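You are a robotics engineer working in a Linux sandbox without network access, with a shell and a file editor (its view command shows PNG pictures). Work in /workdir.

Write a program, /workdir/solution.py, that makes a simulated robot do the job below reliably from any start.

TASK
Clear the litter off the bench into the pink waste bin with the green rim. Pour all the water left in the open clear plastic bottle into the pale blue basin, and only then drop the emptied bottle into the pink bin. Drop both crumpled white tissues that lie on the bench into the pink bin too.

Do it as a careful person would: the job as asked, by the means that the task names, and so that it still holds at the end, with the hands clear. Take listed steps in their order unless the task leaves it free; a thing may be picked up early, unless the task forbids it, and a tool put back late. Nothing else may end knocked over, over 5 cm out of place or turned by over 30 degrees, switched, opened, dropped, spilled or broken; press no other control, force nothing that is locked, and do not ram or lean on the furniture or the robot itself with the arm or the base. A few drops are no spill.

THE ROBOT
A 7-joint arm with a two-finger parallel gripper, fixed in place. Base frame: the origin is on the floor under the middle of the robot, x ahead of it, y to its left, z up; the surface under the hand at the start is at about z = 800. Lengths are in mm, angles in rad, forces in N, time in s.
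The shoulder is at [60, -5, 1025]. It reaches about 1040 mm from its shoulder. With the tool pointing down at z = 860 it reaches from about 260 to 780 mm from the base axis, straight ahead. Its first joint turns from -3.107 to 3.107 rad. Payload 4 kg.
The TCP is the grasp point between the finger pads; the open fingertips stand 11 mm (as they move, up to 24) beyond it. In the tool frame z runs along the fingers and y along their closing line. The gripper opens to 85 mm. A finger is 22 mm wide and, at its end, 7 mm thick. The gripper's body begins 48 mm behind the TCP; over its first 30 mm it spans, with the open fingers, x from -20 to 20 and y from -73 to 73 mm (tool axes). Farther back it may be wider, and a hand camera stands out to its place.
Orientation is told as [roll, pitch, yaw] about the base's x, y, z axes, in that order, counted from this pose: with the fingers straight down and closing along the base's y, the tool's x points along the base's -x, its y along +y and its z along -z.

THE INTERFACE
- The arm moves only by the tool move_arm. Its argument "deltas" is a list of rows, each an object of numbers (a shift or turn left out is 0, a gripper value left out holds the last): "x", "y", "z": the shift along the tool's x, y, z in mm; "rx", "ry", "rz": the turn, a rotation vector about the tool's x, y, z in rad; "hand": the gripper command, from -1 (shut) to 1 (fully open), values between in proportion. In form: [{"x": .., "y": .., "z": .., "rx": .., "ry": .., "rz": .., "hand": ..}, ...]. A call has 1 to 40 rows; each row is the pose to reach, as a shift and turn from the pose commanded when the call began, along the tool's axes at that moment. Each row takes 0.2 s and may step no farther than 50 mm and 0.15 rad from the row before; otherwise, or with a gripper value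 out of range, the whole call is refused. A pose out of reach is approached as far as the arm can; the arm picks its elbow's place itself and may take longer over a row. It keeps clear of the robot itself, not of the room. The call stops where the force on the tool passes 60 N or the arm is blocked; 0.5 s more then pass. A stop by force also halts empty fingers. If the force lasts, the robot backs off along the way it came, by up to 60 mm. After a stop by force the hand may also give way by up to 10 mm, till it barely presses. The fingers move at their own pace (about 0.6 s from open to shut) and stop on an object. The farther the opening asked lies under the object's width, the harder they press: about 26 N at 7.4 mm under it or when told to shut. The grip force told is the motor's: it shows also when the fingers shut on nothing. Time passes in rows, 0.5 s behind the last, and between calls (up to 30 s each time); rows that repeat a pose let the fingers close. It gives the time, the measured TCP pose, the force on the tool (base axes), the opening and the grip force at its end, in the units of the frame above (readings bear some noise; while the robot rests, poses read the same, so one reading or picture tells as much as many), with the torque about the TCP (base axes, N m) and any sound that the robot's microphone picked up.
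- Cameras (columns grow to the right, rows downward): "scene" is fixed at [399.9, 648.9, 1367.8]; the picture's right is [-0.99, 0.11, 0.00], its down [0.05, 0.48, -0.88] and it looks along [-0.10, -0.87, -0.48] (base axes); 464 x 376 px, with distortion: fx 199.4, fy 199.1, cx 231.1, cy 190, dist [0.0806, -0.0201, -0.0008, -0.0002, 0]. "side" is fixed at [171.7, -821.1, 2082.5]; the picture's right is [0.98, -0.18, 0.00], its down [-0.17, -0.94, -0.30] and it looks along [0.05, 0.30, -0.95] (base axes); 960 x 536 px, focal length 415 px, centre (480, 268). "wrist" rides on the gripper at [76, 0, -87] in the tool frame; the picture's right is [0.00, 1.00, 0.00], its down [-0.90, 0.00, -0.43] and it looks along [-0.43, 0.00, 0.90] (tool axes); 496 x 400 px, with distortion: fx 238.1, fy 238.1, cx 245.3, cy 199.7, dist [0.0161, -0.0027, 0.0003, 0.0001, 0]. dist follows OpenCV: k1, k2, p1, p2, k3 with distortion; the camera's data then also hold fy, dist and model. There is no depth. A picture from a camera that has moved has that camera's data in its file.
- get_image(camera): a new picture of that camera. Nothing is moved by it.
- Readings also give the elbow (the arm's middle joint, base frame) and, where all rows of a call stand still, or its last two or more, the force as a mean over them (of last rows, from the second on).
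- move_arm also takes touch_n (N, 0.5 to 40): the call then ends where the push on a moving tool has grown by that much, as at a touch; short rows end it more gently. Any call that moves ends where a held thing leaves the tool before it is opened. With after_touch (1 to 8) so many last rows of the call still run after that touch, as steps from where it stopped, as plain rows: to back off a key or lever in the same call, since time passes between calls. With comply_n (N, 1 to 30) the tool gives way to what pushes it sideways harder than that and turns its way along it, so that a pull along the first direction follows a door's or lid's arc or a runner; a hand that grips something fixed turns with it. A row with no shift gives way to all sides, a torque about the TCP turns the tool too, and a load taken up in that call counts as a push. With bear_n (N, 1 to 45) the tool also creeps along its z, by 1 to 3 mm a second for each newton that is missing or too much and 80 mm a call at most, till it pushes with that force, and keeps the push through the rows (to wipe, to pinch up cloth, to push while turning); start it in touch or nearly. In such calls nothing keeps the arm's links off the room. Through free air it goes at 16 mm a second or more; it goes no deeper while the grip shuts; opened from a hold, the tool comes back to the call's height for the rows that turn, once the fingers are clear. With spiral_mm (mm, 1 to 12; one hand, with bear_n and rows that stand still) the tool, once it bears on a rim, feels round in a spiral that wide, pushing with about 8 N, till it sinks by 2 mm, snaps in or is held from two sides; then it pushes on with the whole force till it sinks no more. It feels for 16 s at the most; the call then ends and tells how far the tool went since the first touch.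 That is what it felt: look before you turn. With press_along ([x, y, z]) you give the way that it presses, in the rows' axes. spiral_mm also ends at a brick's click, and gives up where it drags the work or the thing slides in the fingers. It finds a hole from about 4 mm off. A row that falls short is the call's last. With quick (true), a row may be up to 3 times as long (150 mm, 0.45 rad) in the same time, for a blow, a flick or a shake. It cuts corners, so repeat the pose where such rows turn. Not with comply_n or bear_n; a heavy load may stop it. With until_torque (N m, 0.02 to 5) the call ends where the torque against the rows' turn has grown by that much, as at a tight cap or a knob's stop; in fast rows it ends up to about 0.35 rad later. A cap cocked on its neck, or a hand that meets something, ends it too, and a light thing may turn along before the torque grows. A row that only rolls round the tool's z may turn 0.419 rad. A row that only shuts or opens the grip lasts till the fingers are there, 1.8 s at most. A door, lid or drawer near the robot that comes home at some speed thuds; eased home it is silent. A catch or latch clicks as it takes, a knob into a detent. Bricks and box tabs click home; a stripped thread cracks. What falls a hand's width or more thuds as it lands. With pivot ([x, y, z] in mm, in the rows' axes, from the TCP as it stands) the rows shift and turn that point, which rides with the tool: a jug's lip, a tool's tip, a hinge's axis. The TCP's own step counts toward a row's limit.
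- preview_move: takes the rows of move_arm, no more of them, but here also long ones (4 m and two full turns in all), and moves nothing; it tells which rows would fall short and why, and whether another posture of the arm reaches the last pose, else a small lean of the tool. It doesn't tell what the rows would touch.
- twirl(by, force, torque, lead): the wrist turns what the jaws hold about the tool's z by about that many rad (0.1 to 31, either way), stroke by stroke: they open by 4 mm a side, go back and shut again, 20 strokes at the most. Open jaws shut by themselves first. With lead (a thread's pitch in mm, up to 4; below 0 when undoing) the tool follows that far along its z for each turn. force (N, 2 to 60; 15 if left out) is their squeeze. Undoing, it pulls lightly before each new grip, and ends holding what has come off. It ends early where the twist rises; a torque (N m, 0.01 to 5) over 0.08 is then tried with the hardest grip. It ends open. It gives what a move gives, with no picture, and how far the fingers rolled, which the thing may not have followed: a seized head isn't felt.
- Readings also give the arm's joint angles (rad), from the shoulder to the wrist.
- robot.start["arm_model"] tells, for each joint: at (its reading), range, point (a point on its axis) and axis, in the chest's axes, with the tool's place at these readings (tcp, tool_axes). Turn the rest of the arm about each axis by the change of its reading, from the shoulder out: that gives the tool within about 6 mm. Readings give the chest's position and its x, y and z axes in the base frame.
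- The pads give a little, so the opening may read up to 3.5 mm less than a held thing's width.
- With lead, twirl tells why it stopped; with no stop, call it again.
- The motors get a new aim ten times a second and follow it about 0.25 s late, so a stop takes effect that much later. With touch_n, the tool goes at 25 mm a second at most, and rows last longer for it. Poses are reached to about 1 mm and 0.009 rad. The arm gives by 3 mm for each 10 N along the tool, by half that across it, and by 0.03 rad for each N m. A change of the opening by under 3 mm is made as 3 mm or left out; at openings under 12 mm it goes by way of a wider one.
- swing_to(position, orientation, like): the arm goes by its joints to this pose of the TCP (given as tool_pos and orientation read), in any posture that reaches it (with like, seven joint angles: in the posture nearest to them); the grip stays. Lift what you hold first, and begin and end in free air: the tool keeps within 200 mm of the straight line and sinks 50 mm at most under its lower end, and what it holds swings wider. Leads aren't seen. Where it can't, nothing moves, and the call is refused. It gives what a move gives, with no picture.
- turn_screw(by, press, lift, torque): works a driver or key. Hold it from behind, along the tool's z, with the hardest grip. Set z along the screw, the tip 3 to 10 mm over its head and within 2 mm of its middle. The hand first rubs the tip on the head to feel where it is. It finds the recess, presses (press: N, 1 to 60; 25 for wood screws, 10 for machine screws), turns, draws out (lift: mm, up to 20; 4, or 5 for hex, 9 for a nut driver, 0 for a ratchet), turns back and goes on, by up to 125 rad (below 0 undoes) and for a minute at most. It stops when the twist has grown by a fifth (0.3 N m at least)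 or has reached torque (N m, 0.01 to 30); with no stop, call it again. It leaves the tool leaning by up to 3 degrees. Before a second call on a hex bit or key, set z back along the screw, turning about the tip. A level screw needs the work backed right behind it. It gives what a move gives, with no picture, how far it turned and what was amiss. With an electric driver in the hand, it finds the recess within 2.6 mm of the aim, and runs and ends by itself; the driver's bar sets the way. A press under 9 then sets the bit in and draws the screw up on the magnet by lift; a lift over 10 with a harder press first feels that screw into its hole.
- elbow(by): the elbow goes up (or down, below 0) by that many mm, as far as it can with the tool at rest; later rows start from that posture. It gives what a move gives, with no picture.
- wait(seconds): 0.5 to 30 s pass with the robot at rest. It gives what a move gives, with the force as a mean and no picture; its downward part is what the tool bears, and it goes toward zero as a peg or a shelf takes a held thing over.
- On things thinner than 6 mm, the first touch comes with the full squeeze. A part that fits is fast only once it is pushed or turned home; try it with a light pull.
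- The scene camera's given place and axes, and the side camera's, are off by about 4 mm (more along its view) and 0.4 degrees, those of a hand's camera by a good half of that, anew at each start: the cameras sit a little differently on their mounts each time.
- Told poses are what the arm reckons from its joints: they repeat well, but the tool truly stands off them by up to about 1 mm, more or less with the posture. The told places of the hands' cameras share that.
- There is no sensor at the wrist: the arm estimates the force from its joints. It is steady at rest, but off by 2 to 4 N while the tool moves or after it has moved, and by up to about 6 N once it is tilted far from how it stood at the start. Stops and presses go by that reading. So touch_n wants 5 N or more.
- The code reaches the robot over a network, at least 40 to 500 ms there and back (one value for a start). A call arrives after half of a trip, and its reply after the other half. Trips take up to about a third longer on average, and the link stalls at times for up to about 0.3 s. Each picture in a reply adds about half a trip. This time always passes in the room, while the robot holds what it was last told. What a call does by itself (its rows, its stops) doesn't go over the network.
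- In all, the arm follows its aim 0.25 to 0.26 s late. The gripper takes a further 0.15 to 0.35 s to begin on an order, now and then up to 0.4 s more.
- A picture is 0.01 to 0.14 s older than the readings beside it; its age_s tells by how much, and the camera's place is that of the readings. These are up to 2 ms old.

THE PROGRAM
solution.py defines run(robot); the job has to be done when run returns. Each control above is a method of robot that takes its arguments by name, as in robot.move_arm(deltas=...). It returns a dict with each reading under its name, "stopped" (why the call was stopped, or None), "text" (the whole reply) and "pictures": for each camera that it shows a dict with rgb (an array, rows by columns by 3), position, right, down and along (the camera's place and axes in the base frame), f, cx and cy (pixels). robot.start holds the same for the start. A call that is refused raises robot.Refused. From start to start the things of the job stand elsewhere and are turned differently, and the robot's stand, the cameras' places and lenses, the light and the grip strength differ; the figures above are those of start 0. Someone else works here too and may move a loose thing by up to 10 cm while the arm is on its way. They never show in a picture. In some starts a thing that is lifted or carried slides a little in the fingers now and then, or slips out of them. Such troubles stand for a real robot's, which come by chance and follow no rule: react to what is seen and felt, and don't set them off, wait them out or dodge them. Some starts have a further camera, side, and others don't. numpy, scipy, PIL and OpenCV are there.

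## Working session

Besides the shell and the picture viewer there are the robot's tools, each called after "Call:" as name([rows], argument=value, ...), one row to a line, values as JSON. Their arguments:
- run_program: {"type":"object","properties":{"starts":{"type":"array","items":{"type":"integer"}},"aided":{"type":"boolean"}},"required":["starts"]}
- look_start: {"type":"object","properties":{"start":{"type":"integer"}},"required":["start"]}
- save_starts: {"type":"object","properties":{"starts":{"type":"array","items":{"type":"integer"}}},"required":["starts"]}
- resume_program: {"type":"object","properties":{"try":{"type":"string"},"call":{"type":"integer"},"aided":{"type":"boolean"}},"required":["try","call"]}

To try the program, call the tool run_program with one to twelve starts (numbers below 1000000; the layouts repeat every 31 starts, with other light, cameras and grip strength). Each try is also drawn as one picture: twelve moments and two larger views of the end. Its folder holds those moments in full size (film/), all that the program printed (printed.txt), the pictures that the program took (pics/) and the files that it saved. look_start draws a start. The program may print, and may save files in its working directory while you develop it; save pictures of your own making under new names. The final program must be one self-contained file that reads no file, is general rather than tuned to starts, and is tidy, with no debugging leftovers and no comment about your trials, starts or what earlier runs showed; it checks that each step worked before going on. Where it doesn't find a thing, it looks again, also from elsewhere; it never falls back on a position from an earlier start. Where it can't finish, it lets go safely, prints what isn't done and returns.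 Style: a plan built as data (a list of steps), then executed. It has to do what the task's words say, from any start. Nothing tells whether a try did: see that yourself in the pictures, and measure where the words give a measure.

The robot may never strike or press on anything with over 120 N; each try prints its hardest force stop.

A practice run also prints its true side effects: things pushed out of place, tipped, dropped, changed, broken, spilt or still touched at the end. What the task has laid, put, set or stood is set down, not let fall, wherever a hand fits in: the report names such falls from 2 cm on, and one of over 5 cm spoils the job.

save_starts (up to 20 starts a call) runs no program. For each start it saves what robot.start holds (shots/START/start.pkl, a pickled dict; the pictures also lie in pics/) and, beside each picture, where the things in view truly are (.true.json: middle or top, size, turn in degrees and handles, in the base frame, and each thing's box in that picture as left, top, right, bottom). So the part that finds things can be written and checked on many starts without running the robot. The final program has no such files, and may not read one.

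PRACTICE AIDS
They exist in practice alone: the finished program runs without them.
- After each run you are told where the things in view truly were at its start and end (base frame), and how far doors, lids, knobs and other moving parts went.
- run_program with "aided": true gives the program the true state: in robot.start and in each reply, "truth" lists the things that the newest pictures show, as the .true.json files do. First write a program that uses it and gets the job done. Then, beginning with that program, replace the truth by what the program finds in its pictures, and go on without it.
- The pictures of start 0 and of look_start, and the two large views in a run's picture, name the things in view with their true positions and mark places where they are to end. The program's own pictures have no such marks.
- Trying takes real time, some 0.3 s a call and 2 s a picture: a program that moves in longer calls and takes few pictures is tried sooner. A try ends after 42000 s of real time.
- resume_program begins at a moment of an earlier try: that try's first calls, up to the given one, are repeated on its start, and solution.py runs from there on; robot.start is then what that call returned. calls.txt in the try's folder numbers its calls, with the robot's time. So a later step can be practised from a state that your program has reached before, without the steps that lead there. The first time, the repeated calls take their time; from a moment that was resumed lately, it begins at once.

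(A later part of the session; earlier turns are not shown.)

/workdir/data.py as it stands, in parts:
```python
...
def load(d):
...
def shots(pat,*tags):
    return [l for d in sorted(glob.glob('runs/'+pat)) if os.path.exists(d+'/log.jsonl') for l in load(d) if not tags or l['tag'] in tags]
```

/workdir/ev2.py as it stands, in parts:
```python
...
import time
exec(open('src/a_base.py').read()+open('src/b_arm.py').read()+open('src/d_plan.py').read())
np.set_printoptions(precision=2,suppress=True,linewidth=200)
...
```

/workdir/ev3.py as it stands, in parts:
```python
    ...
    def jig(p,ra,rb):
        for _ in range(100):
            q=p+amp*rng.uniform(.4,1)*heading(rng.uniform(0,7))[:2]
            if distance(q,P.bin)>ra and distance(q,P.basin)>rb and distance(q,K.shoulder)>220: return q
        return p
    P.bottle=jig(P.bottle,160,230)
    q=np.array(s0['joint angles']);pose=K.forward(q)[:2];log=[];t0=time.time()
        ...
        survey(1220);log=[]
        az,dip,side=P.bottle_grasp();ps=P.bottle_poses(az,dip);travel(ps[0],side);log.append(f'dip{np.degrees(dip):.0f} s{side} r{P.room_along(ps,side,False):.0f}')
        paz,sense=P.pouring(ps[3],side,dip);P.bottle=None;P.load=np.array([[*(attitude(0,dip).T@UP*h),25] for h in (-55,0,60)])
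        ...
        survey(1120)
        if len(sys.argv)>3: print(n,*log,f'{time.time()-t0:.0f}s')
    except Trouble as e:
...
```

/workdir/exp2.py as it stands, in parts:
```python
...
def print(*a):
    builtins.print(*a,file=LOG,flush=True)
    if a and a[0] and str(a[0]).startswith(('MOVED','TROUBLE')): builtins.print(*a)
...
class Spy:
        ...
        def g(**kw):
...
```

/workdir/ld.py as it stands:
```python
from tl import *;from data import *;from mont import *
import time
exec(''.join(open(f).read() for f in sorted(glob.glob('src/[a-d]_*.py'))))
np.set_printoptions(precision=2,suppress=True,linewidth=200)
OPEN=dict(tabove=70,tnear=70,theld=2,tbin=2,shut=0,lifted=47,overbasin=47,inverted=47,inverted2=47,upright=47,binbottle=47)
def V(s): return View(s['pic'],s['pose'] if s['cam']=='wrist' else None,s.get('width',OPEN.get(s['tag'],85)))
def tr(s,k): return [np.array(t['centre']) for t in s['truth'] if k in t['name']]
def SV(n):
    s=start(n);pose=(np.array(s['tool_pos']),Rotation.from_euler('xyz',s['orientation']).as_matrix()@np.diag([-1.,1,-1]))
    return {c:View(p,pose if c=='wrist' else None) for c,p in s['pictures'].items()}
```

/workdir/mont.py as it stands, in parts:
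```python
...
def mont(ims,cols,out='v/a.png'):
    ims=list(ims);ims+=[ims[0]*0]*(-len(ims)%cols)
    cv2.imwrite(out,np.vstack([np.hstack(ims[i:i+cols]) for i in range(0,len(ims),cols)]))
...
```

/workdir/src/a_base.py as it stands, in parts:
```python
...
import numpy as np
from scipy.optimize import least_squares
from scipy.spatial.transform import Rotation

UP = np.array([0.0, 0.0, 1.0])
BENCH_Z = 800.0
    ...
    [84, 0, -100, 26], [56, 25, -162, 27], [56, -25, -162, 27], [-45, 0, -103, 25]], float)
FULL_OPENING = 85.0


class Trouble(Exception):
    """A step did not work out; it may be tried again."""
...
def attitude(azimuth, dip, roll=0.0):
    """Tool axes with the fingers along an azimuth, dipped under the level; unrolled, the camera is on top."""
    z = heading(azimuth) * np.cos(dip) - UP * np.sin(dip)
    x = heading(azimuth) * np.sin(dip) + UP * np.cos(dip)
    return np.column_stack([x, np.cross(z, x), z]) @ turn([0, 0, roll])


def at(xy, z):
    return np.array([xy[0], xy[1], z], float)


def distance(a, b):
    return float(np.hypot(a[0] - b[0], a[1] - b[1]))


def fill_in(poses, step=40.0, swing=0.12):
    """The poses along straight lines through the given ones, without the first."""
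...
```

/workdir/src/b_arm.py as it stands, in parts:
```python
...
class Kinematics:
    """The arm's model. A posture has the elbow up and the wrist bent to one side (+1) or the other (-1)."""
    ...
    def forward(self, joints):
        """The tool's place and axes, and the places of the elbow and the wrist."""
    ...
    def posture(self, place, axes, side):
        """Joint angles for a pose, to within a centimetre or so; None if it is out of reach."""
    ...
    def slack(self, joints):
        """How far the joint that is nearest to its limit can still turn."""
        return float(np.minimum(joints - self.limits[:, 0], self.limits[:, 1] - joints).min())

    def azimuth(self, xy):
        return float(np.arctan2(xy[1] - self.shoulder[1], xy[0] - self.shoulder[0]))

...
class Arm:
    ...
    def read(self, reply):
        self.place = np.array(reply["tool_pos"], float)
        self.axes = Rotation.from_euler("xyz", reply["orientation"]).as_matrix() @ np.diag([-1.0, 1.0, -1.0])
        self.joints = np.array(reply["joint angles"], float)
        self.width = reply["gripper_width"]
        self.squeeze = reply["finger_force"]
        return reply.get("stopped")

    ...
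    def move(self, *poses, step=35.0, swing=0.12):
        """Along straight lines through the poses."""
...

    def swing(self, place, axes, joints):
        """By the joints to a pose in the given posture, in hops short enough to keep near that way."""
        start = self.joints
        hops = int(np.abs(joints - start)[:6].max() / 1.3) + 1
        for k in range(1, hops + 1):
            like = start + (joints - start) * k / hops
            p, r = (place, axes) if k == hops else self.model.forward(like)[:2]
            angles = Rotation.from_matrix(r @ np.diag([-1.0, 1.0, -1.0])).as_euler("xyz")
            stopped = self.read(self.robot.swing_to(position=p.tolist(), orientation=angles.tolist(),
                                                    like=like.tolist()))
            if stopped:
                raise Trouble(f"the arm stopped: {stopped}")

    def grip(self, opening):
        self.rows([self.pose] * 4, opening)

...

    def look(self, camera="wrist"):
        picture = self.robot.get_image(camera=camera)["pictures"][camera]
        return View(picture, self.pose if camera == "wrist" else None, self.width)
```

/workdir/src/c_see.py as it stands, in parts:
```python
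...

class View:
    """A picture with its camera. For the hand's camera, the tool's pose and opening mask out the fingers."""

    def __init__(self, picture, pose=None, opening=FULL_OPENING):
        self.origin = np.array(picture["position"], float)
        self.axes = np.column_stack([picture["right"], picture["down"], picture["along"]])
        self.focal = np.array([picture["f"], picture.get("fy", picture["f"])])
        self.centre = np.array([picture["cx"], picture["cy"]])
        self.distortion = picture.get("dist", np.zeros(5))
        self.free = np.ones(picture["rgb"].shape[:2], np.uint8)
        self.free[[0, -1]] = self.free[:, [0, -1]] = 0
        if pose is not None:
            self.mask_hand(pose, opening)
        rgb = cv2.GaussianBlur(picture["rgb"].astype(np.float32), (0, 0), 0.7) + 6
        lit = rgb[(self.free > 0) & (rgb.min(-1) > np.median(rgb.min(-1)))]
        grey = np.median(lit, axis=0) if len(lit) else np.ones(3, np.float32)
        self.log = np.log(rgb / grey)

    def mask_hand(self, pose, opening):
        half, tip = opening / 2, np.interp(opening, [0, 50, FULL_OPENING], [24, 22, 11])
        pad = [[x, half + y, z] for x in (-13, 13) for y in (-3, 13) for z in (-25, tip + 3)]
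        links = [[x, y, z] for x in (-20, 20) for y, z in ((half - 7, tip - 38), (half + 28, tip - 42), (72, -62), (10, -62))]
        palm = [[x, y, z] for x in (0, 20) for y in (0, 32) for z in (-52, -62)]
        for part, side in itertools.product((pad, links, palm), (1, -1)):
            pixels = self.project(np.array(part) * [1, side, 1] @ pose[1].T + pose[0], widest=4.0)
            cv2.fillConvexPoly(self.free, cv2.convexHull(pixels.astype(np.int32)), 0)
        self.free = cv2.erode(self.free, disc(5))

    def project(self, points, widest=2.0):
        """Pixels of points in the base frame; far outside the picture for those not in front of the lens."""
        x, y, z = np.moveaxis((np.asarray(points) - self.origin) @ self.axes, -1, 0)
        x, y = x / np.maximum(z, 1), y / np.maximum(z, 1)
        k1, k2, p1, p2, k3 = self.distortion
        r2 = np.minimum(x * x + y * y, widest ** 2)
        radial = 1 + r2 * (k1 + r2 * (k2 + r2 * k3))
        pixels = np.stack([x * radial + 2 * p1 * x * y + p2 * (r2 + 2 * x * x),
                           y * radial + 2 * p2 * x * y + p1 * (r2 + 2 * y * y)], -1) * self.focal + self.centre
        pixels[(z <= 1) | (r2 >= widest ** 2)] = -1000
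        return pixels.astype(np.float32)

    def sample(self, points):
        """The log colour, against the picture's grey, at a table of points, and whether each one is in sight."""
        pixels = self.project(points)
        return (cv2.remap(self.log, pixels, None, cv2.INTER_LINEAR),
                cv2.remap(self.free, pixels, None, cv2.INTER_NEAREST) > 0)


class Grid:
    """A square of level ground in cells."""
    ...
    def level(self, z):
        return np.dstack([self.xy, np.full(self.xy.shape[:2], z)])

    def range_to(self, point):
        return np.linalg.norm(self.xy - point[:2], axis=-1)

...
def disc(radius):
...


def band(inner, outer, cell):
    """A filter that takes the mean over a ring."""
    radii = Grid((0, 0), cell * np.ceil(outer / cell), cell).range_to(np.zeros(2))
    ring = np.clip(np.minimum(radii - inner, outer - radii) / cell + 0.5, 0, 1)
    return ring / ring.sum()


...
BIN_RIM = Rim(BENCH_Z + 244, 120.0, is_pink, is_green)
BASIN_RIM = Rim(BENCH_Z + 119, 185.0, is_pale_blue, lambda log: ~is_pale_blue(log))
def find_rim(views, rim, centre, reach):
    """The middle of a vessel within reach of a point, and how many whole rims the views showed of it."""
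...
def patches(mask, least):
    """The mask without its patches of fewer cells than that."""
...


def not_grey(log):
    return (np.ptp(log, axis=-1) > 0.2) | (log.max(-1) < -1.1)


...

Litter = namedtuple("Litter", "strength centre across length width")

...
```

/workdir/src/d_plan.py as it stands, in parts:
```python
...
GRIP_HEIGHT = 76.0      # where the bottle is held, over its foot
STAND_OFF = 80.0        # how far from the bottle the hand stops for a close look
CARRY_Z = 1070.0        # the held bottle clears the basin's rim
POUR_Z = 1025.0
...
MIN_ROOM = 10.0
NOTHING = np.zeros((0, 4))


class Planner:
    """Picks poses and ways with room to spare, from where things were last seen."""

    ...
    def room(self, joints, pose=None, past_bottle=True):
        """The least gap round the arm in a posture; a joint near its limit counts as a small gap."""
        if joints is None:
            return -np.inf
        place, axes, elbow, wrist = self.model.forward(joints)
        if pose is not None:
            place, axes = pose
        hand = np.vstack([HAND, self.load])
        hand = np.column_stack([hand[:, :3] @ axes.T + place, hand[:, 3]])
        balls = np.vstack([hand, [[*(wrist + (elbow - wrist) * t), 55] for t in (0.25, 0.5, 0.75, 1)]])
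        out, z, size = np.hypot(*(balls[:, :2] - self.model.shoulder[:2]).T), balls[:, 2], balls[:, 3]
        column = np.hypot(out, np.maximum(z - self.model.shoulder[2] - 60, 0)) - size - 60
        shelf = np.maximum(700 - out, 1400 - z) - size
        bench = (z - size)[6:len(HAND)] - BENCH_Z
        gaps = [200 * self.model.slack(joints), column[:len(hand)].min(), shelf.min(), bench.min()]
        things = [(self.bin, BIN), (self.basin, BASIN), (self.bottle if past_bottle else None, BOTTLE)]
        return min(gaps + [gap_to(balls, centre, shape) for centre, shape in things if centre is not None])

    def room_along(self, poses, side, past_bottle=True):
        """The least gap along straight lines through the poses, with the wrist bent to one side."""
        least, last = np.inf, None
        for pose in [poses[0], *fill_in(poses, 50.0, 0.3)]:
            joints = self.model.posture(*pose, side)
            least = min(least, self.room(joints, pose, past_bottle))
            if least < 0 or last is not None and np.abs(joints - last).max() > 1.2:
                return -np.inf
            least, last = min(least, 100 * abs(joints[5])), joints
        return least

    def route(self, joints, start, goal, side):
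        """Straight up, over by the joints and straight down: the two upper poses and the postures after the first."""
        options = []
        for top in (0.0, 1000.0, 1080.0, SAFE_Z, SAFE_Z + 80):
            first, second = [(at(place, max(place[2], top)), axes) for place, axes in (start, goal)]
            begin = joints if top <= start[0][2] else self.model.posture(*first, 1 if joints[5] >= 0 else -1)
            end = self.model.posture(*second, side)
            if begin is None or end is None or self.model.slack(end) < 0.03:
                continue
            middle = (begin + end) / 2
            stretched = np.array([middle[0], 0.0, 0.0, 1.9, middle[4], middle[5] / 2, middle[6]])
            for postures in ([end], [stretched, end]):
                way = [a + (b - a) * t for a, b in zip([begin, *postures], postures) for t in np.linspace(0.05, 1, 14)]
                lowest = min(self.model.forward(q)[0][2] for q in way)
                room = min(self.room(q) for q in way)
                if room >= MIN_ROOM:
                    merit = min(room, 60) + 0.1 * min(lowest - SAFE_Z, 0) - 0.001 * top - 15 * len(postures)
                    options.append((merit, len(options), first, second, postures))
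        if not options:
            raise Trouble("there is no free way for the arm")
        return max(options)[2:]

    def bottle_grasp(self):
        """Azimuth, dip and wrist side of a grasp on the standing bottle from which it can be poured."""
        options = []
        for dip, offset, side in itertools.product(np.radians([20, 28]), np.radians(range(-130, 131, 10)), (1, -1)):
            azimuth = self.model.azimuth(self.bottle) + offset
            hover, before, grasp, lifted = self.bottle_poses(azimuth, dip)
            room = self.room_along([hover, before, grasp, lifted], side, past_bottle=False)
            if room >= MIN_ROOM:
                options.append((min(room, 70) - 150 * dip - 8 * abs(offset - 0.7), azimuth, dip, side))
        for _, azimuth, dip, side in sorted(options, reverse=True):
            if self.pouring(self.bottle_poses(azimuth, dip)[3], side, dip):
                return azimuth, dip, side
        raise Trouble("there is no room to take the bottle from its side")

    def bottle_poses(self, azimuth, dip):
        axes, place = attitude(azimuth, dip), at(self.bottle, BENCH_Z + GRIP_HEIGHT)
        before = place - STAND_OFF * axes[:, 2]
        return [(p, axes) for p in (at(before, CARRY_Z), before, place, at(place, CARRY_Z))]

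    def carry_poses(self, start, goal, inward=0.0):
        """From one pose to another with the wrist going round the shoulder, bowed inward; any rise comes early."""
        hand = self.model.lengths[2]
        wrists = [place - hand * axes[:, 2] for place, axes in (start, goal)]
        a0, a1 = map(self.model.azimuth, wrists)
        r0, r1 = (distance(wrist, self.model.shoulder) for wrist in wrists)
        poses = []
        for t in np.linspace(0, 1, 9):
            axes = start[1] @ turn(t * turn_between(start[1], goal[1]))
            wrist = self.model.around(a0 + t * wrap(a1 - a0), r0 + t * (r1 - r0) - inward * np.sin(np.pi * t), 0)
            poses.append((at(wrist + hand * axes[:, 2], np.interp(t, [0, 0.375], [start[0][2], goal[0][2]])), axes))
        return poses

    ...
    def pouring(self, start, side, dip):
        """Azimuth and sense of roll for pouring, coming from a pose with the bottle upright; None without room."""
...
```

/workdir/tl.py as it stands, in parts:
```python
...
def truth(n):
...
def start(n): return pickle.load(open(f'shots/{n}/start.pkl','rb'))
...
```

```bash
cd /workdir && cat > ev4.py <<'EOF'
from ld import *
for n in list(range(31))+list(range(100,140)):
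    s0=start(n);K=Kinematics(s0);T=truth(n); g=lambda k:[np.array(t['centre'][:2]) for t in T if k in t['name']]
    P=Planner(K);P.bottle,P.basin,P.bin=g('bottle')[0],g('basin')[0],g('bin')[0]
    q=np.array(s0['joint angles'])
    if n<31 or P.room(q)<30: print(n,s0['tool_pos'],s0['orientation'],q,f'{P.room(q):.0f}')
print(K.limits)
EOF
python3 ev4.py
```

```text
0 [342.2, -156.5, 1249.4] [0.0, 0.0, 0.0] [ 0.02  0.07  0.6   1.15 -0.04  1.94 -2.58] 20
1 [8.9, -375.9, 1249.4] [-0.002, 0.0, -0.002] [-1.55  0.21  0.23  0.96 -0.05  1.97 -1.39] 14
2 [130.7, -352.9, 1249.0] [0.0, 0.0, 0.0] [-1.15  0.16  0.3   1.03 -0.05  1.96 -1.71] 17
3 [193.2, -322.6, 1249.2] [-0.002, 0.0, 0.002] [-1.04  0.13  0.18  1.06 -0.02  1.95 -1.93] 18
4 [351.8, -133.7, 1248.7] [0.0, 0.002, 0.0] [ 0.1   0.06  0.59  1.15 -0.04  1.94 -2.66] 20
5 [81.5, -367.7, 1248.1] [0.002, 0.002, 0.0] [-1.3   0.18  0.3   1.   -0.06  1.97 -1.57] 15
6 [-116.6, -357.4, 1248.6] [0.0, 0.0, 0.0] [-1.95  0.27  0.13  0.89 -0.04  1.99 -1.08] 10
7 [111.8, -359.0, 1249.2] [0.002, 0.002, 0.0] [-1.23  0.17  0.27  1.02 -0.05  1.96 -1.66] 16
8 [-38.0, -374.2, 1249.0] [0.0, 0.0, 0.0] [-1.72  0.23  0.17  0.93 -0.04  1.98 -1.27] 13
9 [278.8, -252.1, 1277.2] [-0.002, -0.002, 0.0] [-0.39  0.13  0.6   0.98 -0.08  2.05 -2.19] -2
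10 [314.1, -205.3, 1249.5] [0.0, 0.0, 0.002] [-0.45  0.08  0.27  1.12 -0.02  1.94 -2.43] 20
11 [374.4, -29.3, 1249.8] [0.002, 0.0, -0.002] [ 1.13  0.1   1.43  1.17 -0.11  1.95 -2.88] 18
12 [-1.9, -376.3, 1248.8] [0.0, 0.0, 0.002] [-1.58  0.22  0.23  0.95 -0.05  1.97 -1.35] 14
13 [10.3, -375.8, 1249.2] [0.0, 0.0, 0.0] [-1.56  0.21  0.21  0.96 -0.05  1.97 -1.39] 14
14 [-6.5, -376.2, 1249.3] [-0.002, 0.0, 0.0] [-1.62  0.22  0.19  0.95 -0.04  1.97 -1.35] 14
15 [-129.7, -352.8, 1248.9] [0.0, 0.0, -0.002] [-1.98  0.27  0.14  0.88 -0.04  1.99 -1.04] 10
16 [-107.0, -360.5, 1248.6] [0.0, 0.0, 0.002] [-1.93  0.26  0.13  0.89 -0.04  1.99 -1.1 ] 11
17 [-140.5, -348.6, 1248.2] [0.003, -0.002, 0.0] [-2.02  0.28  0.13  0.87 -0.04  2.   -1.01] 9
18 [57.7, -371.9, 1249.2] [0.0, 0.0, 0.002] [-1.39  0.19  0.27  0.99 -0.06  1.97 -1.51] 15
19 [340.6, -159.1, 1249.0] [0.0, 0.0, 0.0] [ 0.04  0.07  0.63  1.15 -0.04  1.94 -2.57] 20
20 [-46.5, -373.5, 1248.4] [0.0, -0.002, 0.002] [-1.75  0.24  0.17  0.93 -0.04  1.98 -1.25] 13
21 [51.7, -372.6, 1248.7] [-0.002, -0.002, 0.0] [-1.44  0.19  0.23  0.99 -0.05  1.97 -1.5 ] 15
22 [354.6, -123.5, 1248.5] [0.002, 0.002, 0.003] [ 0.04  0.06  0.48  1.15 -0.03  1.94 -2.7 ] 20
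23 [208.0, -313.5, 1248.7] [0.0, 0.0, 0.0] [-0.8   0.13  0.42  1.07 -0.06  1.95 -1.95] 18
24 [-33.4, -374.5, 1249.1] [0.0, 0.0, 0.0] [-1.79  0.23  0.04  0.93 -0.01  1.98 -1.31] 13
25 [27.0, -375.3, 1248.7] [0.0, 0.0, 0.002] [-1.51  0.21  0.23  0.97 -0.05  1.97 -1.43] 14
26 [326.1, -188.3, 1249.1] [-0.002, 0.0, 0.002] [-0.2   0.07  0.48  1.13 -0.04  1.94 -2.48] 20
27 [170.5, -335.0, 1248.8] [0.0, 0.0, 0.0] [-1.06  0.14  0.25  1.05 -0.04  1.96 -1.84] 17
28 [285.0, -245.8, 1248.9] [0.0, 0.0, 0.0] [-0.52  0.09  0.37  1.11 -0.04  1.95 -2.27] 19
29 [330.5, -179.5, 1249.8] [0.0, -0.002, 0.0] [-0.12  0.07  0.53  1.14 -0.04  1.94 -2.5 ] 20
30 [321.1, -195.7, 1249.2] [0.0, 0.0, 0.0] [-0.32  0.07  0.38  1.13 -0.03  1.94 -2.46] 20
100 [-140.5, -348.8, 1249.3] [-0.002, 0.0, 0.0] [-2.02  0.28  0.13  0.87 -0.04  2.   -1.01] 9
101 [-65.5, -370.3, 1249.1] [0.0, 0.0, 0.0] [-1.8   0.24  0.16  0.92 -0.04  1.98 -1.21] 12
102 [107.2, -360.5, 1248.9] [0.0, 0.0, 0.0] [-1.22  0.17  0.3   1.02 -0.06  1.96 -1.64] 16
103 [363.4, -281.2, 1249.3] [0.0, -0.002, 0.003] [-0.81  0.32 -0.11  0.82  0.04  2.01 -2.42] 7
104 [376.4, -3.0, 1248.8] [0.0, 0.0, 0.0] [ 1.97 -0.39  1.32  1.18  0.42  2.03  2.67] 3
105 [303.0, -223.0, 1248.9] [0.0, 0.0, 0.0] [-0.7   0.09  0.06  1.11 -0.01  1.94 -2.39] 20
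106 [-40.6, -373.9, 1249.0] [0.0, 0.0, 0.0] [-1.73  0.23  0.17  0.93 -0.04  1.98 -1.27] 13
107 [260.6, -271.2, 1249.0] [0.0, 0.0, 0.0] [-0.65  0.1   0.34  1.1  -0.04  1.95 -2.16] 19
108 [242.8, -288.0, 1249.1] [-0.002, -0.002, 0.0] [-0.82  0.11  0.23  1.09 -0.03  1.95 -2.1 ] 19
109 [331.0, -179.0, 1249.0] [0.0, -0.002, -0.004] [-0.12  0.07  0.53  1.14 -0.04  1.94 -2.51] 20
110 [205.4, -315.5, 1248.3] [0.002, 0.0, 0.002] [-0.84  0.13  0.38  1.07 -0.05  1.95 -1.94] 18
111 [30.9, -374.9, 1249.0] [0.0, 0.002, 0.0] [-1.5   0.2   0.23  0.97 -0.05  1.97 -1.45] 14
112 [340.6, -159.4, 1249.3] [0.0, 0.0, 0.0] [ 0.01  0.07  0.59  1.15 -0.04  1.94 -2.57] 20
113 [252.3, -279.1, 1278.1] [-0.004, -0.004, 0.002] [-0.99  0.14 -0.02  0.95  0.    2.05 -2.17] -2
114 [27.4, -375.4, 1249.1] [0.0, 0.0, 0.0] [-1.51  0.2   0.23  0.97 -0.05  1.97 -1.43] 14
115 [352.5, -131.5, 1276.2] [0.0, 0.0, 0.0] [ 0.12  0.09  0.66  1.02 -0.07  2.04 -2.63] 0
116 [262.0, -270.0, 1274.0] [0.0, 0.0, 0.0] [-0.71  0.13  0.29  0.98 -0.04  2.04 -2.16] 1
117 [236.7, -292.4, 1249.2] [0.0, 0.0, 0.0] [-0.75  0.11  0.34  1.09 -0.04  1.95 -2.06] 18
118 [-100.9, -362.1, 1248.8] [0.0, 0.0, 0.0] [-1.9   0.26  0.15  0.9  -0.04  1.99 -1.11] 11
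119 [189.0, -325.7, 1248.6] [0.002, -0.002, 0.0] [-0.98  0.13  0.28  1.06 -0.04  1.95 -1.9 ] 18
120 [-88.3, -365.8, 1248.7] [0.0, 0.0, 0.003] [-1.86  0.26  0.16  0.9  -0.04  1.99 -1.14] 11
121 [333.3, -175.0, 1248.9] [0.0, 0.0, 0.0] [-0.04  0.07  0.61  1.14 -0.04  1.94 -2.51] 20
122 [101.9, -361.9, 1249.1] [0.0, 0.0, 0.002] [-1.4   0.17  0.09  1.01 -0.02  1.96 -1.67] 16
123 [369.5, -69.2, 1278.4] [0.0, -0.001, 0.002] [ 0.59  0.1   0.98  1.03 -0.1   2.05 -2.79] -2
124 [338.3, -164.6, 1248.9] [0.0, 0.0, 0.0] [-0.09  0.07  0.51  1.14 -0.04  1.94 -2.56] 20
125 [-16.5, -375.9, 1249.2] [-0.002, 0.0, 0.0] [-1.6   0.22  0.26  0.95 -0.06  1.98 -1.31] 13
126 [332.8, -176.5, 1249.0] [0.0, 0.0, 0.0] [-0.13  0.07  0.5   1.14 -0.04  1.94 -2.52] 20
127 [153.9, -343.0, 1249.1] [0.0, 0.0, 0.0] [-1.07  0.15  0.31  1.04 -0.05  1.96 -1.78] 17
128 [134.2, -351.1, 1249.3] [0.0, 0.0, 0.0] [-1.14  0.16  0.31  1.03 -0.05  1.96 -1.72] 17
129 [-154.7, -342.4, 1249.4] [-0.002, -0.002, 0.0] [-2.01  0.28  0.21  0.87 -0.07  2.   -0.95] 9
130 [8.0, -375.8, 1249.0] [0.0, 0.0, 0.0] [-1.55  0.21  0.23  0.96 -0.05  1.97 -1.38] 14
131 [-126.5, -353.5, 1249.1] [0.002, -0.002, 0.006] [-1.98  0.27  0.14  0.88 -0.04  2.   -1.04] 9
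132 [358.4, -114.1, 1249.1] [0.0, 0.0, 0.0] [ 0.34  0.06  0.79  1.16 -0.04  1.94 -2.71] 20
133 [37.9, -374.4, 1249.0] [0.0, 0.0, 0.0] [-1.48  0.2   0.22  0.98 -0.05  1.97 -1.46] 15
134 [309.0, -214.9, 1248.2] [0.0, 0.002, -0.002] [-0.56  0.08  0.17  1.12 -0.02  1.94 -2.41] 20
135 [241.9, -287.6, 1249.1] [0.002, -0.004, 0.0] [-0.71  0.11  0.37  1.09 -0.04  1.95 -2.08] 19
136 [363.4, -95.6, 1249.6] [0.0, -0.002, 0.001] [ 0.3   0.05  0.67  1.16 -0.04  1.94 -2.78] 20
137 [348.0, -143.2, 1249.2] [0.0, -0.002, 0.002] [-0.01  0.06  0.51  1.15 -0.03  1.94 -2.63] 20
138 [338.2, -165.3, 1249.1] [0.0, 0.0, 0.0] [ 0.02  0.07  0.64  1.14 -0.04  1.94 -2.54] 20
139 [95.7, -363.4, 1248.9] [0.0, 0.0, 0.002] [-1.41  0.18  0.09  1.   -0.02  1.96 -1.65] 16
[[-3.05  3.05]
 [-2.2   2.2 ]
 [-3.05  3.05]
 [ 0.03  2.53]
 [-3.05  3.05]
 [-2.04  2.04]
 [-3.05  3.05]]
```

```bash
cd /workdir && python3 - <<'EOF'
p='src/d_plan.py';s=open(p).read()
s=s.replace('''        """The least gap round the arm in a posture; a joint near its limit counts as a small gap."""
        if joints is None:
            return -np.inf
''','''        """The least gap round the arm in a posture."""
''')
s=s.replace("gaps = [200 * self.model.slack(joints), column","gaps = [column")
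s=s.replace('''        """The least gap along straight lines through the poses, with the wrist bent to one side."""
        least, last = np.inf, None
        for pose in [poses[0], *fill_in(poses, 50.0, 0.3)]:
            joints = self.model.posture(*pose, side)
            least = min(least, self.room(joints, pose, past_bottle))
            if least < 0 or last is not None and np.abs(joints - last).max() > 1.2:
                return -np.inf
            least, last = min(least, 100 * abs(joints[5])), joints
        return least
''','''        """The least gap along straight lines through the poses; a straight wrist or a joint's limit counts as one."""
        least, last = np.inf, None
        for pose in [poses[0], *fill_in(poses, 50.0, 0.3)]:
            joints = self.model.posture(*pose, side)
            if joints is None or last is not None and np.abs(joints - last).max() > 1.2:
                return -np.inf
            least = min(least, self.room(joints, pose, past_bottle), 200 * self.model.slack(joints), 100 * abs(joints[5]))
            if least < 0:
                return -np.inf
            last = joints
        return least
''')
s=s.replace("if room >= MIN_ROOM:\n                    merit","if room >= min(MIN_ROOM, self.room(begin)):\n                    merit")
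s=s.replace('''            begin = joints if top <= start[0][2] else self.model.posture(*first, 1 if joints[5] >= 0 else -1)
''','''            begin = joints if top <= start[0][2] else self.model.posture(*first, 1 if joints[5] >= 0 else -1)
''')
old=s[s.index('    def bottle_grasp'):s.index('    def carry_poses')]
new='''    def bottle_grasp(self):
        """A grasp on the standing bottle from which it can be poured."""
        for dips, stand_off in (((20, 28), 80.0), ((20, 28, 35), 45.0)):
            options = []
            for dip, offset, side in itertools.product(np.radians(dips), np.radians(range(-130, 131, 10)), (1, -1)):
                grasp = Grasp(self.model.azimuth(self.bottle) + offset, dip, side, stand_off)
                room = self.room_along(self.bottle_poses(grasp), side, past_bottle=False)
                if room >= MIN_ROOM:
                    options.append((min(room, 70) - 150 * dip - 8 * abs(offset - 0.7), grasp))
            for _, grasp in sorted(options, reverse=True):
                if self.pouring(self.bottle_poses(grasp)[3], grasp.side, grasp.dip):
                    return grasp
        raise Trouble("there is no room to take the bottle from its side")

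    def bottle_poses(self, grasp):
        """Hovering, before the bottle, round it, and lifted."""
        axes, place = attitude(grasp.azimuth, grasp.dip), at(self.bottle, BENCH_Z + GRIP_HEIGHT)
        before = place - grasp.stand_off * axes[:, 2]
        return [(p, axes) for p in (at(before, CARRY_Z), before, place, at(place, CARRY_Z))]

'''
s=s.replace(old,new)
s=s.replace("STAND_OFF = 80.0        # how far from the bottle the hand stops for a close look\n","")
s=s.replace("NOTHING = np.zeros((0, 4))\n","NOTHING = np.zeros((0, 4))\n\n# A side grasp: the fingers' azimuth and dip, the wrist's side, and how far off the hand stops for a close look.\nGrasp = namedtuple(\"Grasp\", \"azimuth dip side stand_off\")\n")
open(p,'w').write(s)
p='ev3.py';s=open(p).read()
s=s.replace("az,dip,side=P.bottle_grasp();ps=P.bottle_poses(az,dip)","G=P.bottle_grasp();az,dip,side,so=G;ps=P.bottle_poses(G)").replace("jig(P.bottle,160,230)","jig(P.bottle,175,230)")
s=s.replace("if len(sys.argv)>3:","if len(sys.argv)>3 or so<80:")
open(p,'w').write(s)
EOF
(for k in 0 2 4; do python3 ev3.py $k 100; done > /tmp/o1 &  for k in 1 3 5; do python3 ev3.py $k 100; done > /tmp/o2; wait); cat /tmp/o1; echo; cat /tmp/o2
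```

```text
3 TROUBLE there is no room for the hand beside it ['1/1070', 'dip20 s-1 r44', '2/1150', '1/1150', '1/1150', '|', '1/1150'] None None

27 TROUBLE there is no room to take the bottle from its side [] [ 211.82 -386.96] (416, 179, 452)
7 TROUBLE there is no room to take the bottle from its side [] [ 312.34 -576.81] (630, 194, 271)
13 TROUBLE there is no room to take the bottle from its side [] [ 393.76 -539.37] (634, 187, 325)
```

```bash
cd /workdir && python3 - <<'EOF'
p='src/a_base.py';s=open(p).read()
s=s.replace("from scipy.optimize import least_squares\n","")
open(p,'w').write(s)

p='src/b_arm.py';s=open(p).read()
old=s[s.index('    def swing(self'):s.index('    def grip(self')]
new='''    def swing(self, joints, pose=None):
        """By the joints to a posture, or to a pose near it, in hops short enough to keep near that way."""
        start = self.joints
        hops = int(np.abs(joints - start)[:6].max() / 1.3) + 1
        for k in range(1, hops + 1):
            like = start + (joints - start) * k / hops
            place, axes = pose if pose and k == hops else self.model.forward(like)[:2]
            angles = Rotation.from_matrix(axes @ np.diag([-1.0, 1.0, -1.0])).as_euler("xyz")
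            try:
                reply = self.robot.swing_to(position=place.tolist(), orientation=angles.tolist(), like=like.tolist())
            except self.robot.Refused:
                between = [self.model.forward(q)[:2] for q in np.linspace(self.joints, like, 12)[1:-1]]
                self.move(*between, (place, axes))
                continue
            if self.read(reply):
                raise Trouble(f"the arm stopped: {reply['stopped']}")

'''
s=s.replace(old,new)
s=s.replace('''    def look(self, camera="wrist"):
        picture = self.robot.get_image(camera=camera)["pictures"][camera]
        return View(picture, self.pose if camera == "wrist" else None, self.width)''','''    def look(self, load=NOTHING):
        """A picture from the hand's camera, without the fingers and what they hold."""
        view = View(self.robot.get_image(camera="wrist")["pictures"]["wrist"])
        view.mask_hand(self.pose, self.width, load)
        return view

    def look_from_room(self):
        """A picture from each fixed camera."""
        names = [name for name in self.robot.start["pictures"] if name != "wrist"]
        return [View(self.robot.get_image(camera=name)["pictures"][name]) for name in names]''')
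open(p,'w').write(s)

p='src/d_plan.py';s=open(p).read()
s=s.replace("NOTHING = np.zeros((0, 4))\n","")
open(p,'w').write(s)
p='src/a_base.py';s=open(p).read()
s=s.replace("FULL_OPENING = 85.0\n","NOTHING = np.zeros((0, 4))\nFULL_OPENING = 85.0\n")
open(p,'w').write(s)

p='src/c_see.py';s=open(p).read()
old=s[s.index('class View'):s.index('    def project')]
new='''class View:
    """A picture with its camera. For the hand's camera, the fingers and the balls they hold are masked out."""

    def __init__(self, picture, pose=None, opening=FULL_OPENING, load=NOTHING):
        self.origin = np.array(picture["position"], float)
        self.axes = np.column_stack([picture["right"], picture["down"], picture["along"]])
        self.focal = np.array([picture["f"], picture.get("fy", picture["f"])])
        self.centre = np.array([picture["cx"], picture["cy"]])
        self.distortion = picture.get("dist", np.zeros(5))
        self.free = np.ones(picture["rgb"].shape[:2], np.uint8)
        self.free[[0, -1]] = self.free[:, [0, -1]] = 0
        if pose is not None:
            self.mask_hand(pose, opening, load)
        rgb = cv2.GaussianBlur(picture["rgb"].astype(np.float32), (0, 0), 0.7) + 6
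        lit = rgb[(self.free > 0) & (rgb.min(-1) > np.median(rgb.min(-1)))]
        grey = np.median(lit, axis=0) if len(lit) else np.ones(3, np.float32)
        self.log = np.log(rgb / grey)

    def mask_hand(self, pose, opening, load):
        half, tip = opening / 2, np.interp(opening, [0, 50, FULL_OPENING], [24, 22, 11])
        pad = [[x, half + y, z] for x in (-13, 13) for y in (-3, 13) for z in (-25, tip + 3)]
        links = [[x, y, z] for x in (-20, 20) for y, z in ((half - 7, tip - 38), (half + 28, tip - 42), (72, -62), (10, -62))]
        palm = [[x, y, z] for x in (0, 20) for y in (0, 32) for z in (-52, -62)]
        held = [ball[:3] + ball[3] * way for ball in load for way in np.vstack([np.eye(3), -np.eye(3)])]
        for part, side in itertools.product(filter(len, (pad, links, palm, held)), (1, -1)):
            pixels = self.project(np.array(part) * [1, side, 1] @ pose[1].T + pose[0], widest=4.0)
            cv2.fillConvexPoly(self.free, cv2.convexHull(pixels.astype(np.int32)), 0)
        self.free = cv2.erode(self.free, disc(5))

'''
s=s.replace(old,new)
open(p,'w').write(s)
p='src/b_arm.py';s=open(p).read()
s=s.replace('''        view = View(self.robot.get_image(camera="wrist")["pictures"]["wrist"])
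        view.mask_hand(self.pose, self.width, load)
        return view
''','''        return View(self.robot.get_image(camera="wrist")["pictures"]["wrist"], self.pose, self.width, load)
''')
open(p,'w').write(s)
EOF
cat > t_r.py <<'EOF'
from ld import *
LOAD=np.array([[*(attitude(0,.35).T@UP*h),r] for h,r in ((-55,25),(25,25),(70,15))])
for d in sorted(glob.glob('runs/00[45]*')):
    L=load(d);S=[s for s in L if s['tag']=='survey'];G=lambda k:[x for s in S for x in tr(s,k)][0][:2]
    o=d[5:]
    for k,rim in (('bin',BIN_RIM),('basin',BASIN_RIM)):
        c,sc=find_rim([V(s) for s in S],rim,np.array([60,0]),1000);o+=f' | {k} {distance(c,G(k)):.0f}/{sc:.2f}'
        for tag in {'bin':('hover','binbottle','tbin'),'basin':('hover','lifted','overbasin')}[k]:
            for s in [s for s in L if s['tag']==tag][:1]:
                v=View(s['pic'],s['pose'],OPEN.get(tag,85),LOAD if OPEN.get(tag)==47 else NOTHING)
                c,sc=find_rim([v],rim,G(k)+[20,20],140);o+=f' {tag} {distance(c,G(k)):.0f}/{sc:.2f}'
    print(o)
EOF
python3 t_r.py
```

```text
004_start10 | bin 4/0.61 hover 4/0.54 | basin 26/0.23 hover 20/0.35 lifted 15/0.27 overbasin 24/0.09
004_start13 | bin 4/0.65 hover 9/0.52 | basin 2/0.33 hover 15/0.15 lifted 9/0.08 overbasin 9/0.16
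004_start28 | bin 1/0.85 hover 23/0.61 | basin 6/0.74 hover 11/0.16 lifted 23/0.06 overbasin 11/0.15
004_start5 | bin 7/0.68 hover 9/0.37 | basin 7/0.55 hover 7/0.66 lifted 8/0.43 overbasin 4/0.15
005_start10 | bin 2/0.86 hover 4/0.54 binbottle 4/0.31 | basin 3/0.86 hover 20/0.34 lifted 11/0.27 overbasin 24/0.09
005_start13 | bin 4/0.86 hover 9/0.50 binbottle 4/0.35 tbin 4/0.59 | basin 5/1.08 hover 15/0.15 lifted 9/0.08 overbasin 9/0.16
005_start28 | bin 4/1.07 hover 29/0.54 binbottle 9/0.34 | basin 2/1.23 hover 15/0.16 lifted 27/0.06 overbasin 11/0.15
005_start38 | bin 1/0.92 hover 13/0.50 binbottle 9/0.32 | basin 2/1.00 hover 22/0.33 lifted 17/0.28 overbasin 7/0.15
005_start5 | bin 5/1.03 hover 9/0.37 binbottle 0/0.33 | basin 1/1.35 hover 7/0.67 lifted 8/0.43 overbasin 4/0.15
005_start58 | bin 3/1.33 hover 13/0.64 binbottle 9/0.34 | basin 2/0.74 hover 17/0.32 lifted 11/0.28 overbasin 11/0.15
```

```bash
cd /workdir && cat > t_w.py <<'EOF'
from ld import *
ims=[]
def levels(s):
    v=View(s['pic']);out=[]
    g=Grid(s['pose'][0],12,2.)
    for h in range(-60,41,10):
        log,_=v.sample(g.level(s['pose'][0][2]+h));out.append(np.median(log.mean(-1)))
    return np.array(out)
for d in sorted(glob.glob('runs/005*')):
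    L=load(d);a=[s for s in L if s['tag']=='overbasin'][0];b=[s for s in L if s['tag']=='upright'][0]
    print(d[5:],levels(b)-levels(a))
    ims+=[s['pic']['rgb'][40:380,130:360,::-1] for s in (a,b)]
mont(ims,6)
EOF
python3 t_w.py
```

```text
005_start10 [ 0.22  0.24  0.27  0.26  0.25  0.25  0.25  0.25  0.24  0.   -0.01]
005_start13 [ 0.11  0.17  0.22  0.24  0.24  0.23  0.23  0.23  0.24 -0.   -0.  ]
005_start28 [0.17 0.23 0.26 0.29 0.28 0.28 0.27 0.28 0.28 0.07 0.  ]
005_start38 [ 0.21  0.27  0.3   0.3   0.3   0.29  0.28  0.28  0.28  0.02 -0.02]
005_start5 [ 0.22  0.27  0.28  0.28  0.27  0.25  0.25  0.24  0.22 -0.03 -0.07]
005_start58 [ 0.21  0.26  0.3   0.31  0.31  0.31  0.29  0.29  0.29  0.05 -0.01]
```

View /workdir/v/a.png

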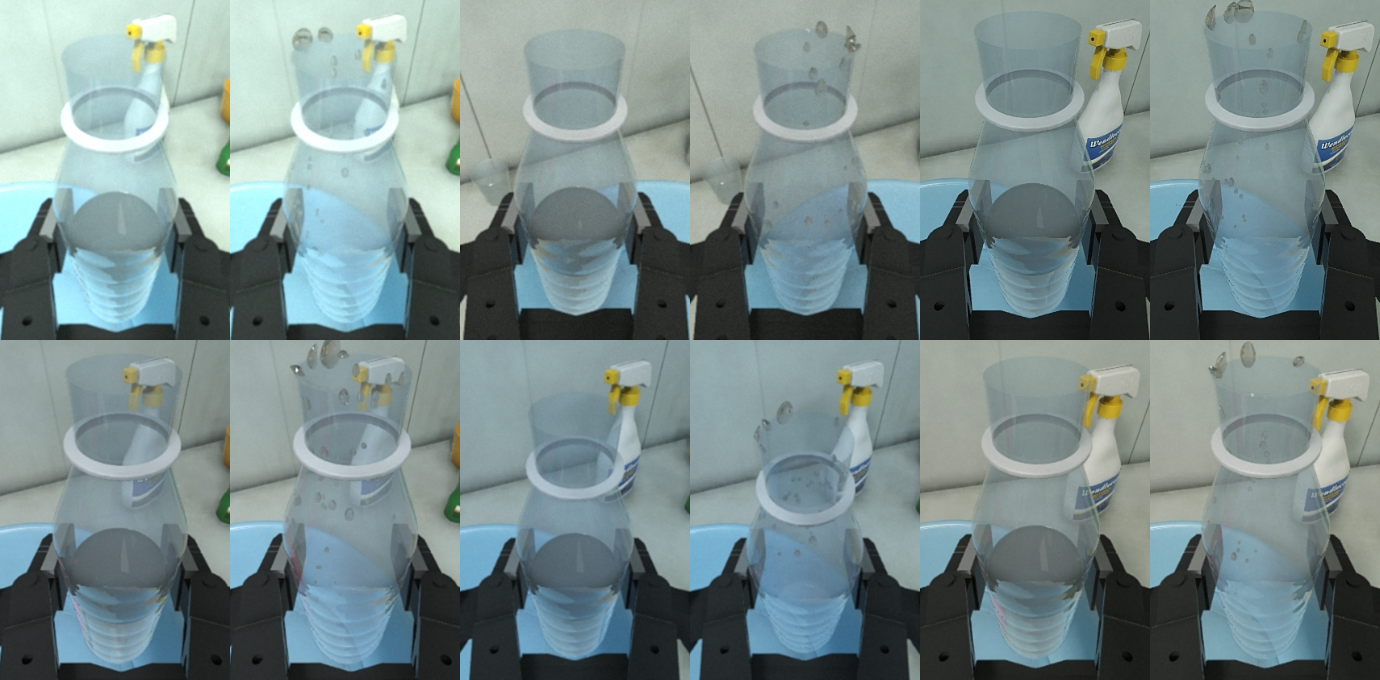

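```bash
cd /workdir && cat > t_h.py <<'EOF'
from ld import *
import sys
for d in sorted(glob.glob('runs/'+sys.argv[1])):
    o=d[5:]
    for s in load(d):
        if s['tag'] in ('between','lifted','overbasin','inverted','upright','binbottle'):
            t=[t for t in s['truth'] if 'bottle' in t['name']][0];p,R=s['pose'];c=R.T@(t['centre']-p);u=attitude(0,np.radians(20)).T@UP
            o+=f" | {s['tag'][:4]} {c@u:.0f},{c[1]:.0f},{c@np.cross(u,[0,1,0]):.0f} t{t['tilt']}"
    print(o)
EOF
python3 t_h.py '00[45]*'; grep -v '^{' runs/005_start5/out.txt | cut -c1-190 | sed -n 4,22p
```

```text
004_start10 | betw 3,-0,0 t0 | lift 3,0,1 t0 | over 2,-1,1 t1 | inve 3,0,1 t150 | upri 2,-0,1 t0
004_start13 | betw 2,-0,-0 t0 | lift 3,-0,1 t1 | over 2,-1,0 t0 | inve 3,1,0 t150 | upri 2,-1,0 t0
004_start28 | betw 3,-1,0 t0 | lift 3,1,1 t0 | over 3,-0,1 t0 | inve 3,0,1 t150 | upri 3,0,2 t0
004_start5 | betw 3,1,-0 t0 | lift 3,0,-0 t0 | over 3,1,-0 t0 | inve 1,-1,-1 t150 | upri 3,0,0 t0
005_start10 | betw 3,0,0 t0 | lift 2,0,1 t1 | over 2,-0,1 t0 | inve 3,0,1 t150 | upri 1,-1,1 t0 | binb 2,0,1 t45
005_start13 | betw 2,-1,-0 t0 | lift 2,-1,0 t0 | over 1,-1,0 t0 | inve 3,1,1 t151 | upri 1,-1,-0 t0 | binb 3,0,0 t45
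005_start28 | betw 3,0,-0 t0 | lift 3,1,-0 t0 | over 3,1,0 t0 | inve 3,-0,1 t150 | upri 3,-0,1 t1 | binb 3,0,1 t45
005_start38 | betw 3,-1,-0 t0 | lift 3,0,0 t0 | over 3,1,-1 t1 | inve 3,-1,-0 t150 | upri 3,0,-0 t0 | binb 3,-1,1 t45
005_start5 | betw 3,1,-0 t0 | lift 3,-0,0 t0 | over 3,1,-1 t1 | inve -4,-1,-2 t146 | upri -1,0,-1 t4 | binb -3,1,-1 t41
005_start58 | betw 3,-1,-1 t0 | lift 3,0,1 t1 | over 4,0,0 t0 | inve 4,-1,0 t150 | upri 3,1,1 t1 | binb 3,1,1 t45
7 survey swing 14.2 [-360.8, -530.6, 1221.2] [-1.96  0.34  0.13  1.27  0.6   0.78 -2.08] [-2.    0.34  0.05  1.27  0.65  0.8  -2.11] 85.1 0.1  
8 survey swing 18.4 [-347.0, -570.6, 1178.9] [-2.28  0.33  0.07  1.7   1.31 -0.36 -1.39] [-2.31  0.33  0.03  1.69  1.33 -0.34 -1.39] 85.1 0.1  
9 survey swing 22.6 [-25.9, -370.2, 1079.9] [-2.58  0.32  0.06  2.11  2.   -1.5  -0.67] [-2.62  0.32  0.    2.11  2.01 -1.48 -0.68] 85.1 0.0  
10 survey move_ 23.5 [-25.7, -370.5, 1070.1] [-2.58  0.34  0.06  2.12  2.   -1.49 -0.65]  85.1 0.1  
12 hover move_ 25.7 [-26.9, -370.9, 902.9] [-2.59  0.79  0.05  2.22  1.89 -1.29 -0.12]  85.1 0.0  
14 before move_ 27.8 [28.3, -422.6, 876.2] [-2.43  0.87 -0.04  2.26  1.64 -1.19 -0.02]  85.1 0.0  
16 between move_ 30.4 [28.5, -422.5, 876.5] [-2.43  0.87 -0.04  2.26  1.64 -1.19 -0.02]  46.8 8.9  
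17 between move_ 33.1 [27.9, -423.7, 1070.2] [-2.43  0.32 -0.03  2.15  1.84 -1.32 -0.69]  46.8 8.9  
19 lifted move_ 39.2 [85.0, -818.1, 1069.9] [-1.8   0.75 -0.12  1.35  1.41 -0.48 -1.11]  46.4 7.5  
21 overbasin move_ 48.3 [104.5, -825.5, 1025.3] [-1.57  0.84  0.25  1.43  0.96 -0.75  1.24]  46.4 6.8  
22 overbasin move_ 51.2 [169.9, -799.0, 1024.9] [-1.3   0.88  0.49  1.61  0.59 -0.98  2.24]  46.4 7.4  
None
24 inverted wait 54.3 [170.1, -798.9, 1025.1] [-1.3   0.88  0.49  1.61  0.59 -0.98  2.24]  46.4 6.8  
25 inverted move_ 60.3 [87.1, -818.3, 1070.2] [-1.82  0.76 -0.17  1.34  1.43 -0.46 -1.09]  46.4 6.7  
27 upright move_ 65.7 [440.8, -414.2, 1173.8] [-0.99  0.35 -0.04  1.11  2.89 -1.34 -2.47]  46.4 7.1  
29 binbottle move_ 68.5 [442.3, -416.1, 1011.3] [-1.01  0.41 -0.05  1.55  2.82 -0.86 -2.31]  46.4 6.8  
30 binbottle move_ 71.4 [442.6, -415.0, 1009.9] [-1.01  0.41 -0.05  1.56  2.82 -0.85 -2.31]  84.8 0.1  ['heard: thud']
31 binbottle move_ 73.2 [441.6, -414.8, 1175.4] [-0.96  0.35  0.01  1.11  2.86 -1.35 -2.45]  84.8 0.0  
```

```bash
cd /workdir && python3 - <<'EOF'
p='src/c_see.py';s=open(p).read()
old=s[s.index('Litter = namedtuple'):]
new='''def water_shade(view, place):
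    """The brightness within an upright bottle held at a place, level by level; water's surface is dark."""
    grid = Grid(place, 12, 2.0)
    return np.array([np.median(view.sample(grid.level(place[2] + h))[0].mean(-1)) for h in range(-60, 31, 10)])


def bin_contents(view, centre):
    """How much of the bin's floor is covered, in mm²."""
    grid = Grid(centre, 90, 2.0)
    log, seen = view.sample(grid.level(BENCH_Z + 30))
    pale = (log[..., 0] - log[..., 1] < 0.45) & seen & (grid.range_to(centre) < 90)
    return float(pale.sum() * grid.cell ** 2)


Litter = namedtuple("Litter", "strength centre across length width")


def find_tissues(views, grid, allowed):
    """Crumpled paper among the allowed cells: colourless, darkly creased, with smooth bench round it. Plainest first."""
    total = count = np.zeros(grid.xy.shape[:2], np.float32)
    for view in views:
        log, seen = view.sample(grid.level(BENCH_Z + 10))
        coloured = patches(not_grey(log) & seen, 500 / grid.cell ** 2)
        usable = seen & ~grown(coloured, 14 / grid.cell)
        creases = cv2.morphologyEx(log.mean(-1), cv2.MORPH_BLACKHAT, disc(8 / grid.cell))
        total, count = total + usable * np.clip(creases - 0.035, 0, 0.1), count + usable
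    allowed = (count > 0) & ~grown(~allowed, 8 / grid.cell)
    creases = total / np.maximum(count, 1) * allowed
    blobs = cv2.GaussianBlur(creases, (0, 0), 9 / grid.cell) > 0.003
    number, labels = cv2.connectedComponents(blobs.astype(np.uint8))
    found = []
    for label in range(1, number):
        cells = (labels == label) & (creases > 0.008)
        strength = creases[cells].sum() * grid.cell ** 2
        if strength < 15:
            continue
        _, directions = np.linalg.eigh(np.cov(grid.xy[cells].T, aweights=np.sqrt(creases[cells])))
        low, high = np.percentile(grid.xy[cells] @ directions, [3, 97], axis=0)
        width, length = high - low
        border = grown(labels == label, 14 / grid.cell) & (labels != label)
        clear = (allowed & ~blobs)[border].mean()
        if 35 < length < 190 and 12 < width < 110:
            found.append(Litter(float(strength * clear ** 2), directions @ (low + high) / 2,
                                float(np.arctan2(directions[1, 0], directions[0, 0])), length, width))
    return sorted(found, key=lambda litter: -litter.strength)
'''
s=s.replace(old,new)
s=s.replace('''def band(inner''','''def grown(mask, radius):
    return cv2.dilate(mask.astype(np.uint8), disc(radius)) > 0


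def band(inner''')
open(p,'w').write(s)
EOF
python3 t_t.py '00[45]*'
```

```text
004_start10survey [129 e-8,2 a6 102x46] [48 e5,9 a1 117x39]
004_start13survey [238 e-3,-2 a-1 115x60] [128 e7,7 a2 131x52] X20@[ 782. -159.] 101x22
004_start28survey [278 e-2,0 a-2 119x59] [72 e-9,11 a2 108x41]
004_start5survey [133 e4,2 a1 126x52] [125 e-3,-5 a-8 103x60] X35@[ 767. -181.] 57x38
005_start10survey [131 e-4,-5 a2 110x59] [49 e6,10 a-1 120x42] X7@[  -6. -350.] 91x13
005_start13survey [222 e-3,-4 a-1 113x60] [149 e4,3 a0 129x54] X22@[  24. -310.] 152x45
005_start13survey2 [245 e-4,-5 a-1 113x60] [153 e4,3 a-1 131x53] X14@[ 770. -111.] 110x39
   tabove [170 e-3,4 a10 120x46]
   tnear [230 e-1,7 a3 123x59]
   tabove [271 e1,-2 a-2 113x60]
   tnear [268 e-0,-1 a-3 114x59]
005_start28survey [272 e-1,-6 a0 115x60] [29 e-2,2 a4 119x45]
005_start38survey [235 e-0,-6 a1 115x60] [145 e2,2 a2 128x52] X7@[ 807. -154.] 51x17
005_start5survey [155 e7,8 a-0 135x55] [130 e-0,-1 a-6 112x60] X16@[ 775. -152.] 106x27
005_start58survey [223 e-1,-4 a-1 114x59] [58 e-6,4 a-9 110x57] X52@[ 746. -170.] 130x32
```

```bash
cd /workdir && cat > t_c.py <<'EOF'
from ld import *
ims=[]
for s in shots('005*','binned','tbinned'):
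    v=V(s);c=tr(s,'bin')[0][:2];print(s['run'],s['tag'],bin_contents(v,c))
    log,_=v.sample(Grid(c,100,1.).level(830));ims.append(np.hstack([np.clip(np.exp(log)*150,0,255).astype(np.uint8)[:,:,::-1],cv2.cvtColor(np.clip((log[...,0]-log[...,1])*150,0,255).astype(np.uint8),cv2.COLOR_GRAY2BGR)]))
mont(ims,4)
EOF
python3 t_c.py
```

```text
005_start10 binned 8508.0
005_start13 binned 8976.0
005_start13 tbinned 10380.0
005_start13 tbinned 11696.0
005_start28 binned 10108.0
005_start38 binned 8812.0
005_start5 binned 7888.0
005_start58 binned 7908.0
```

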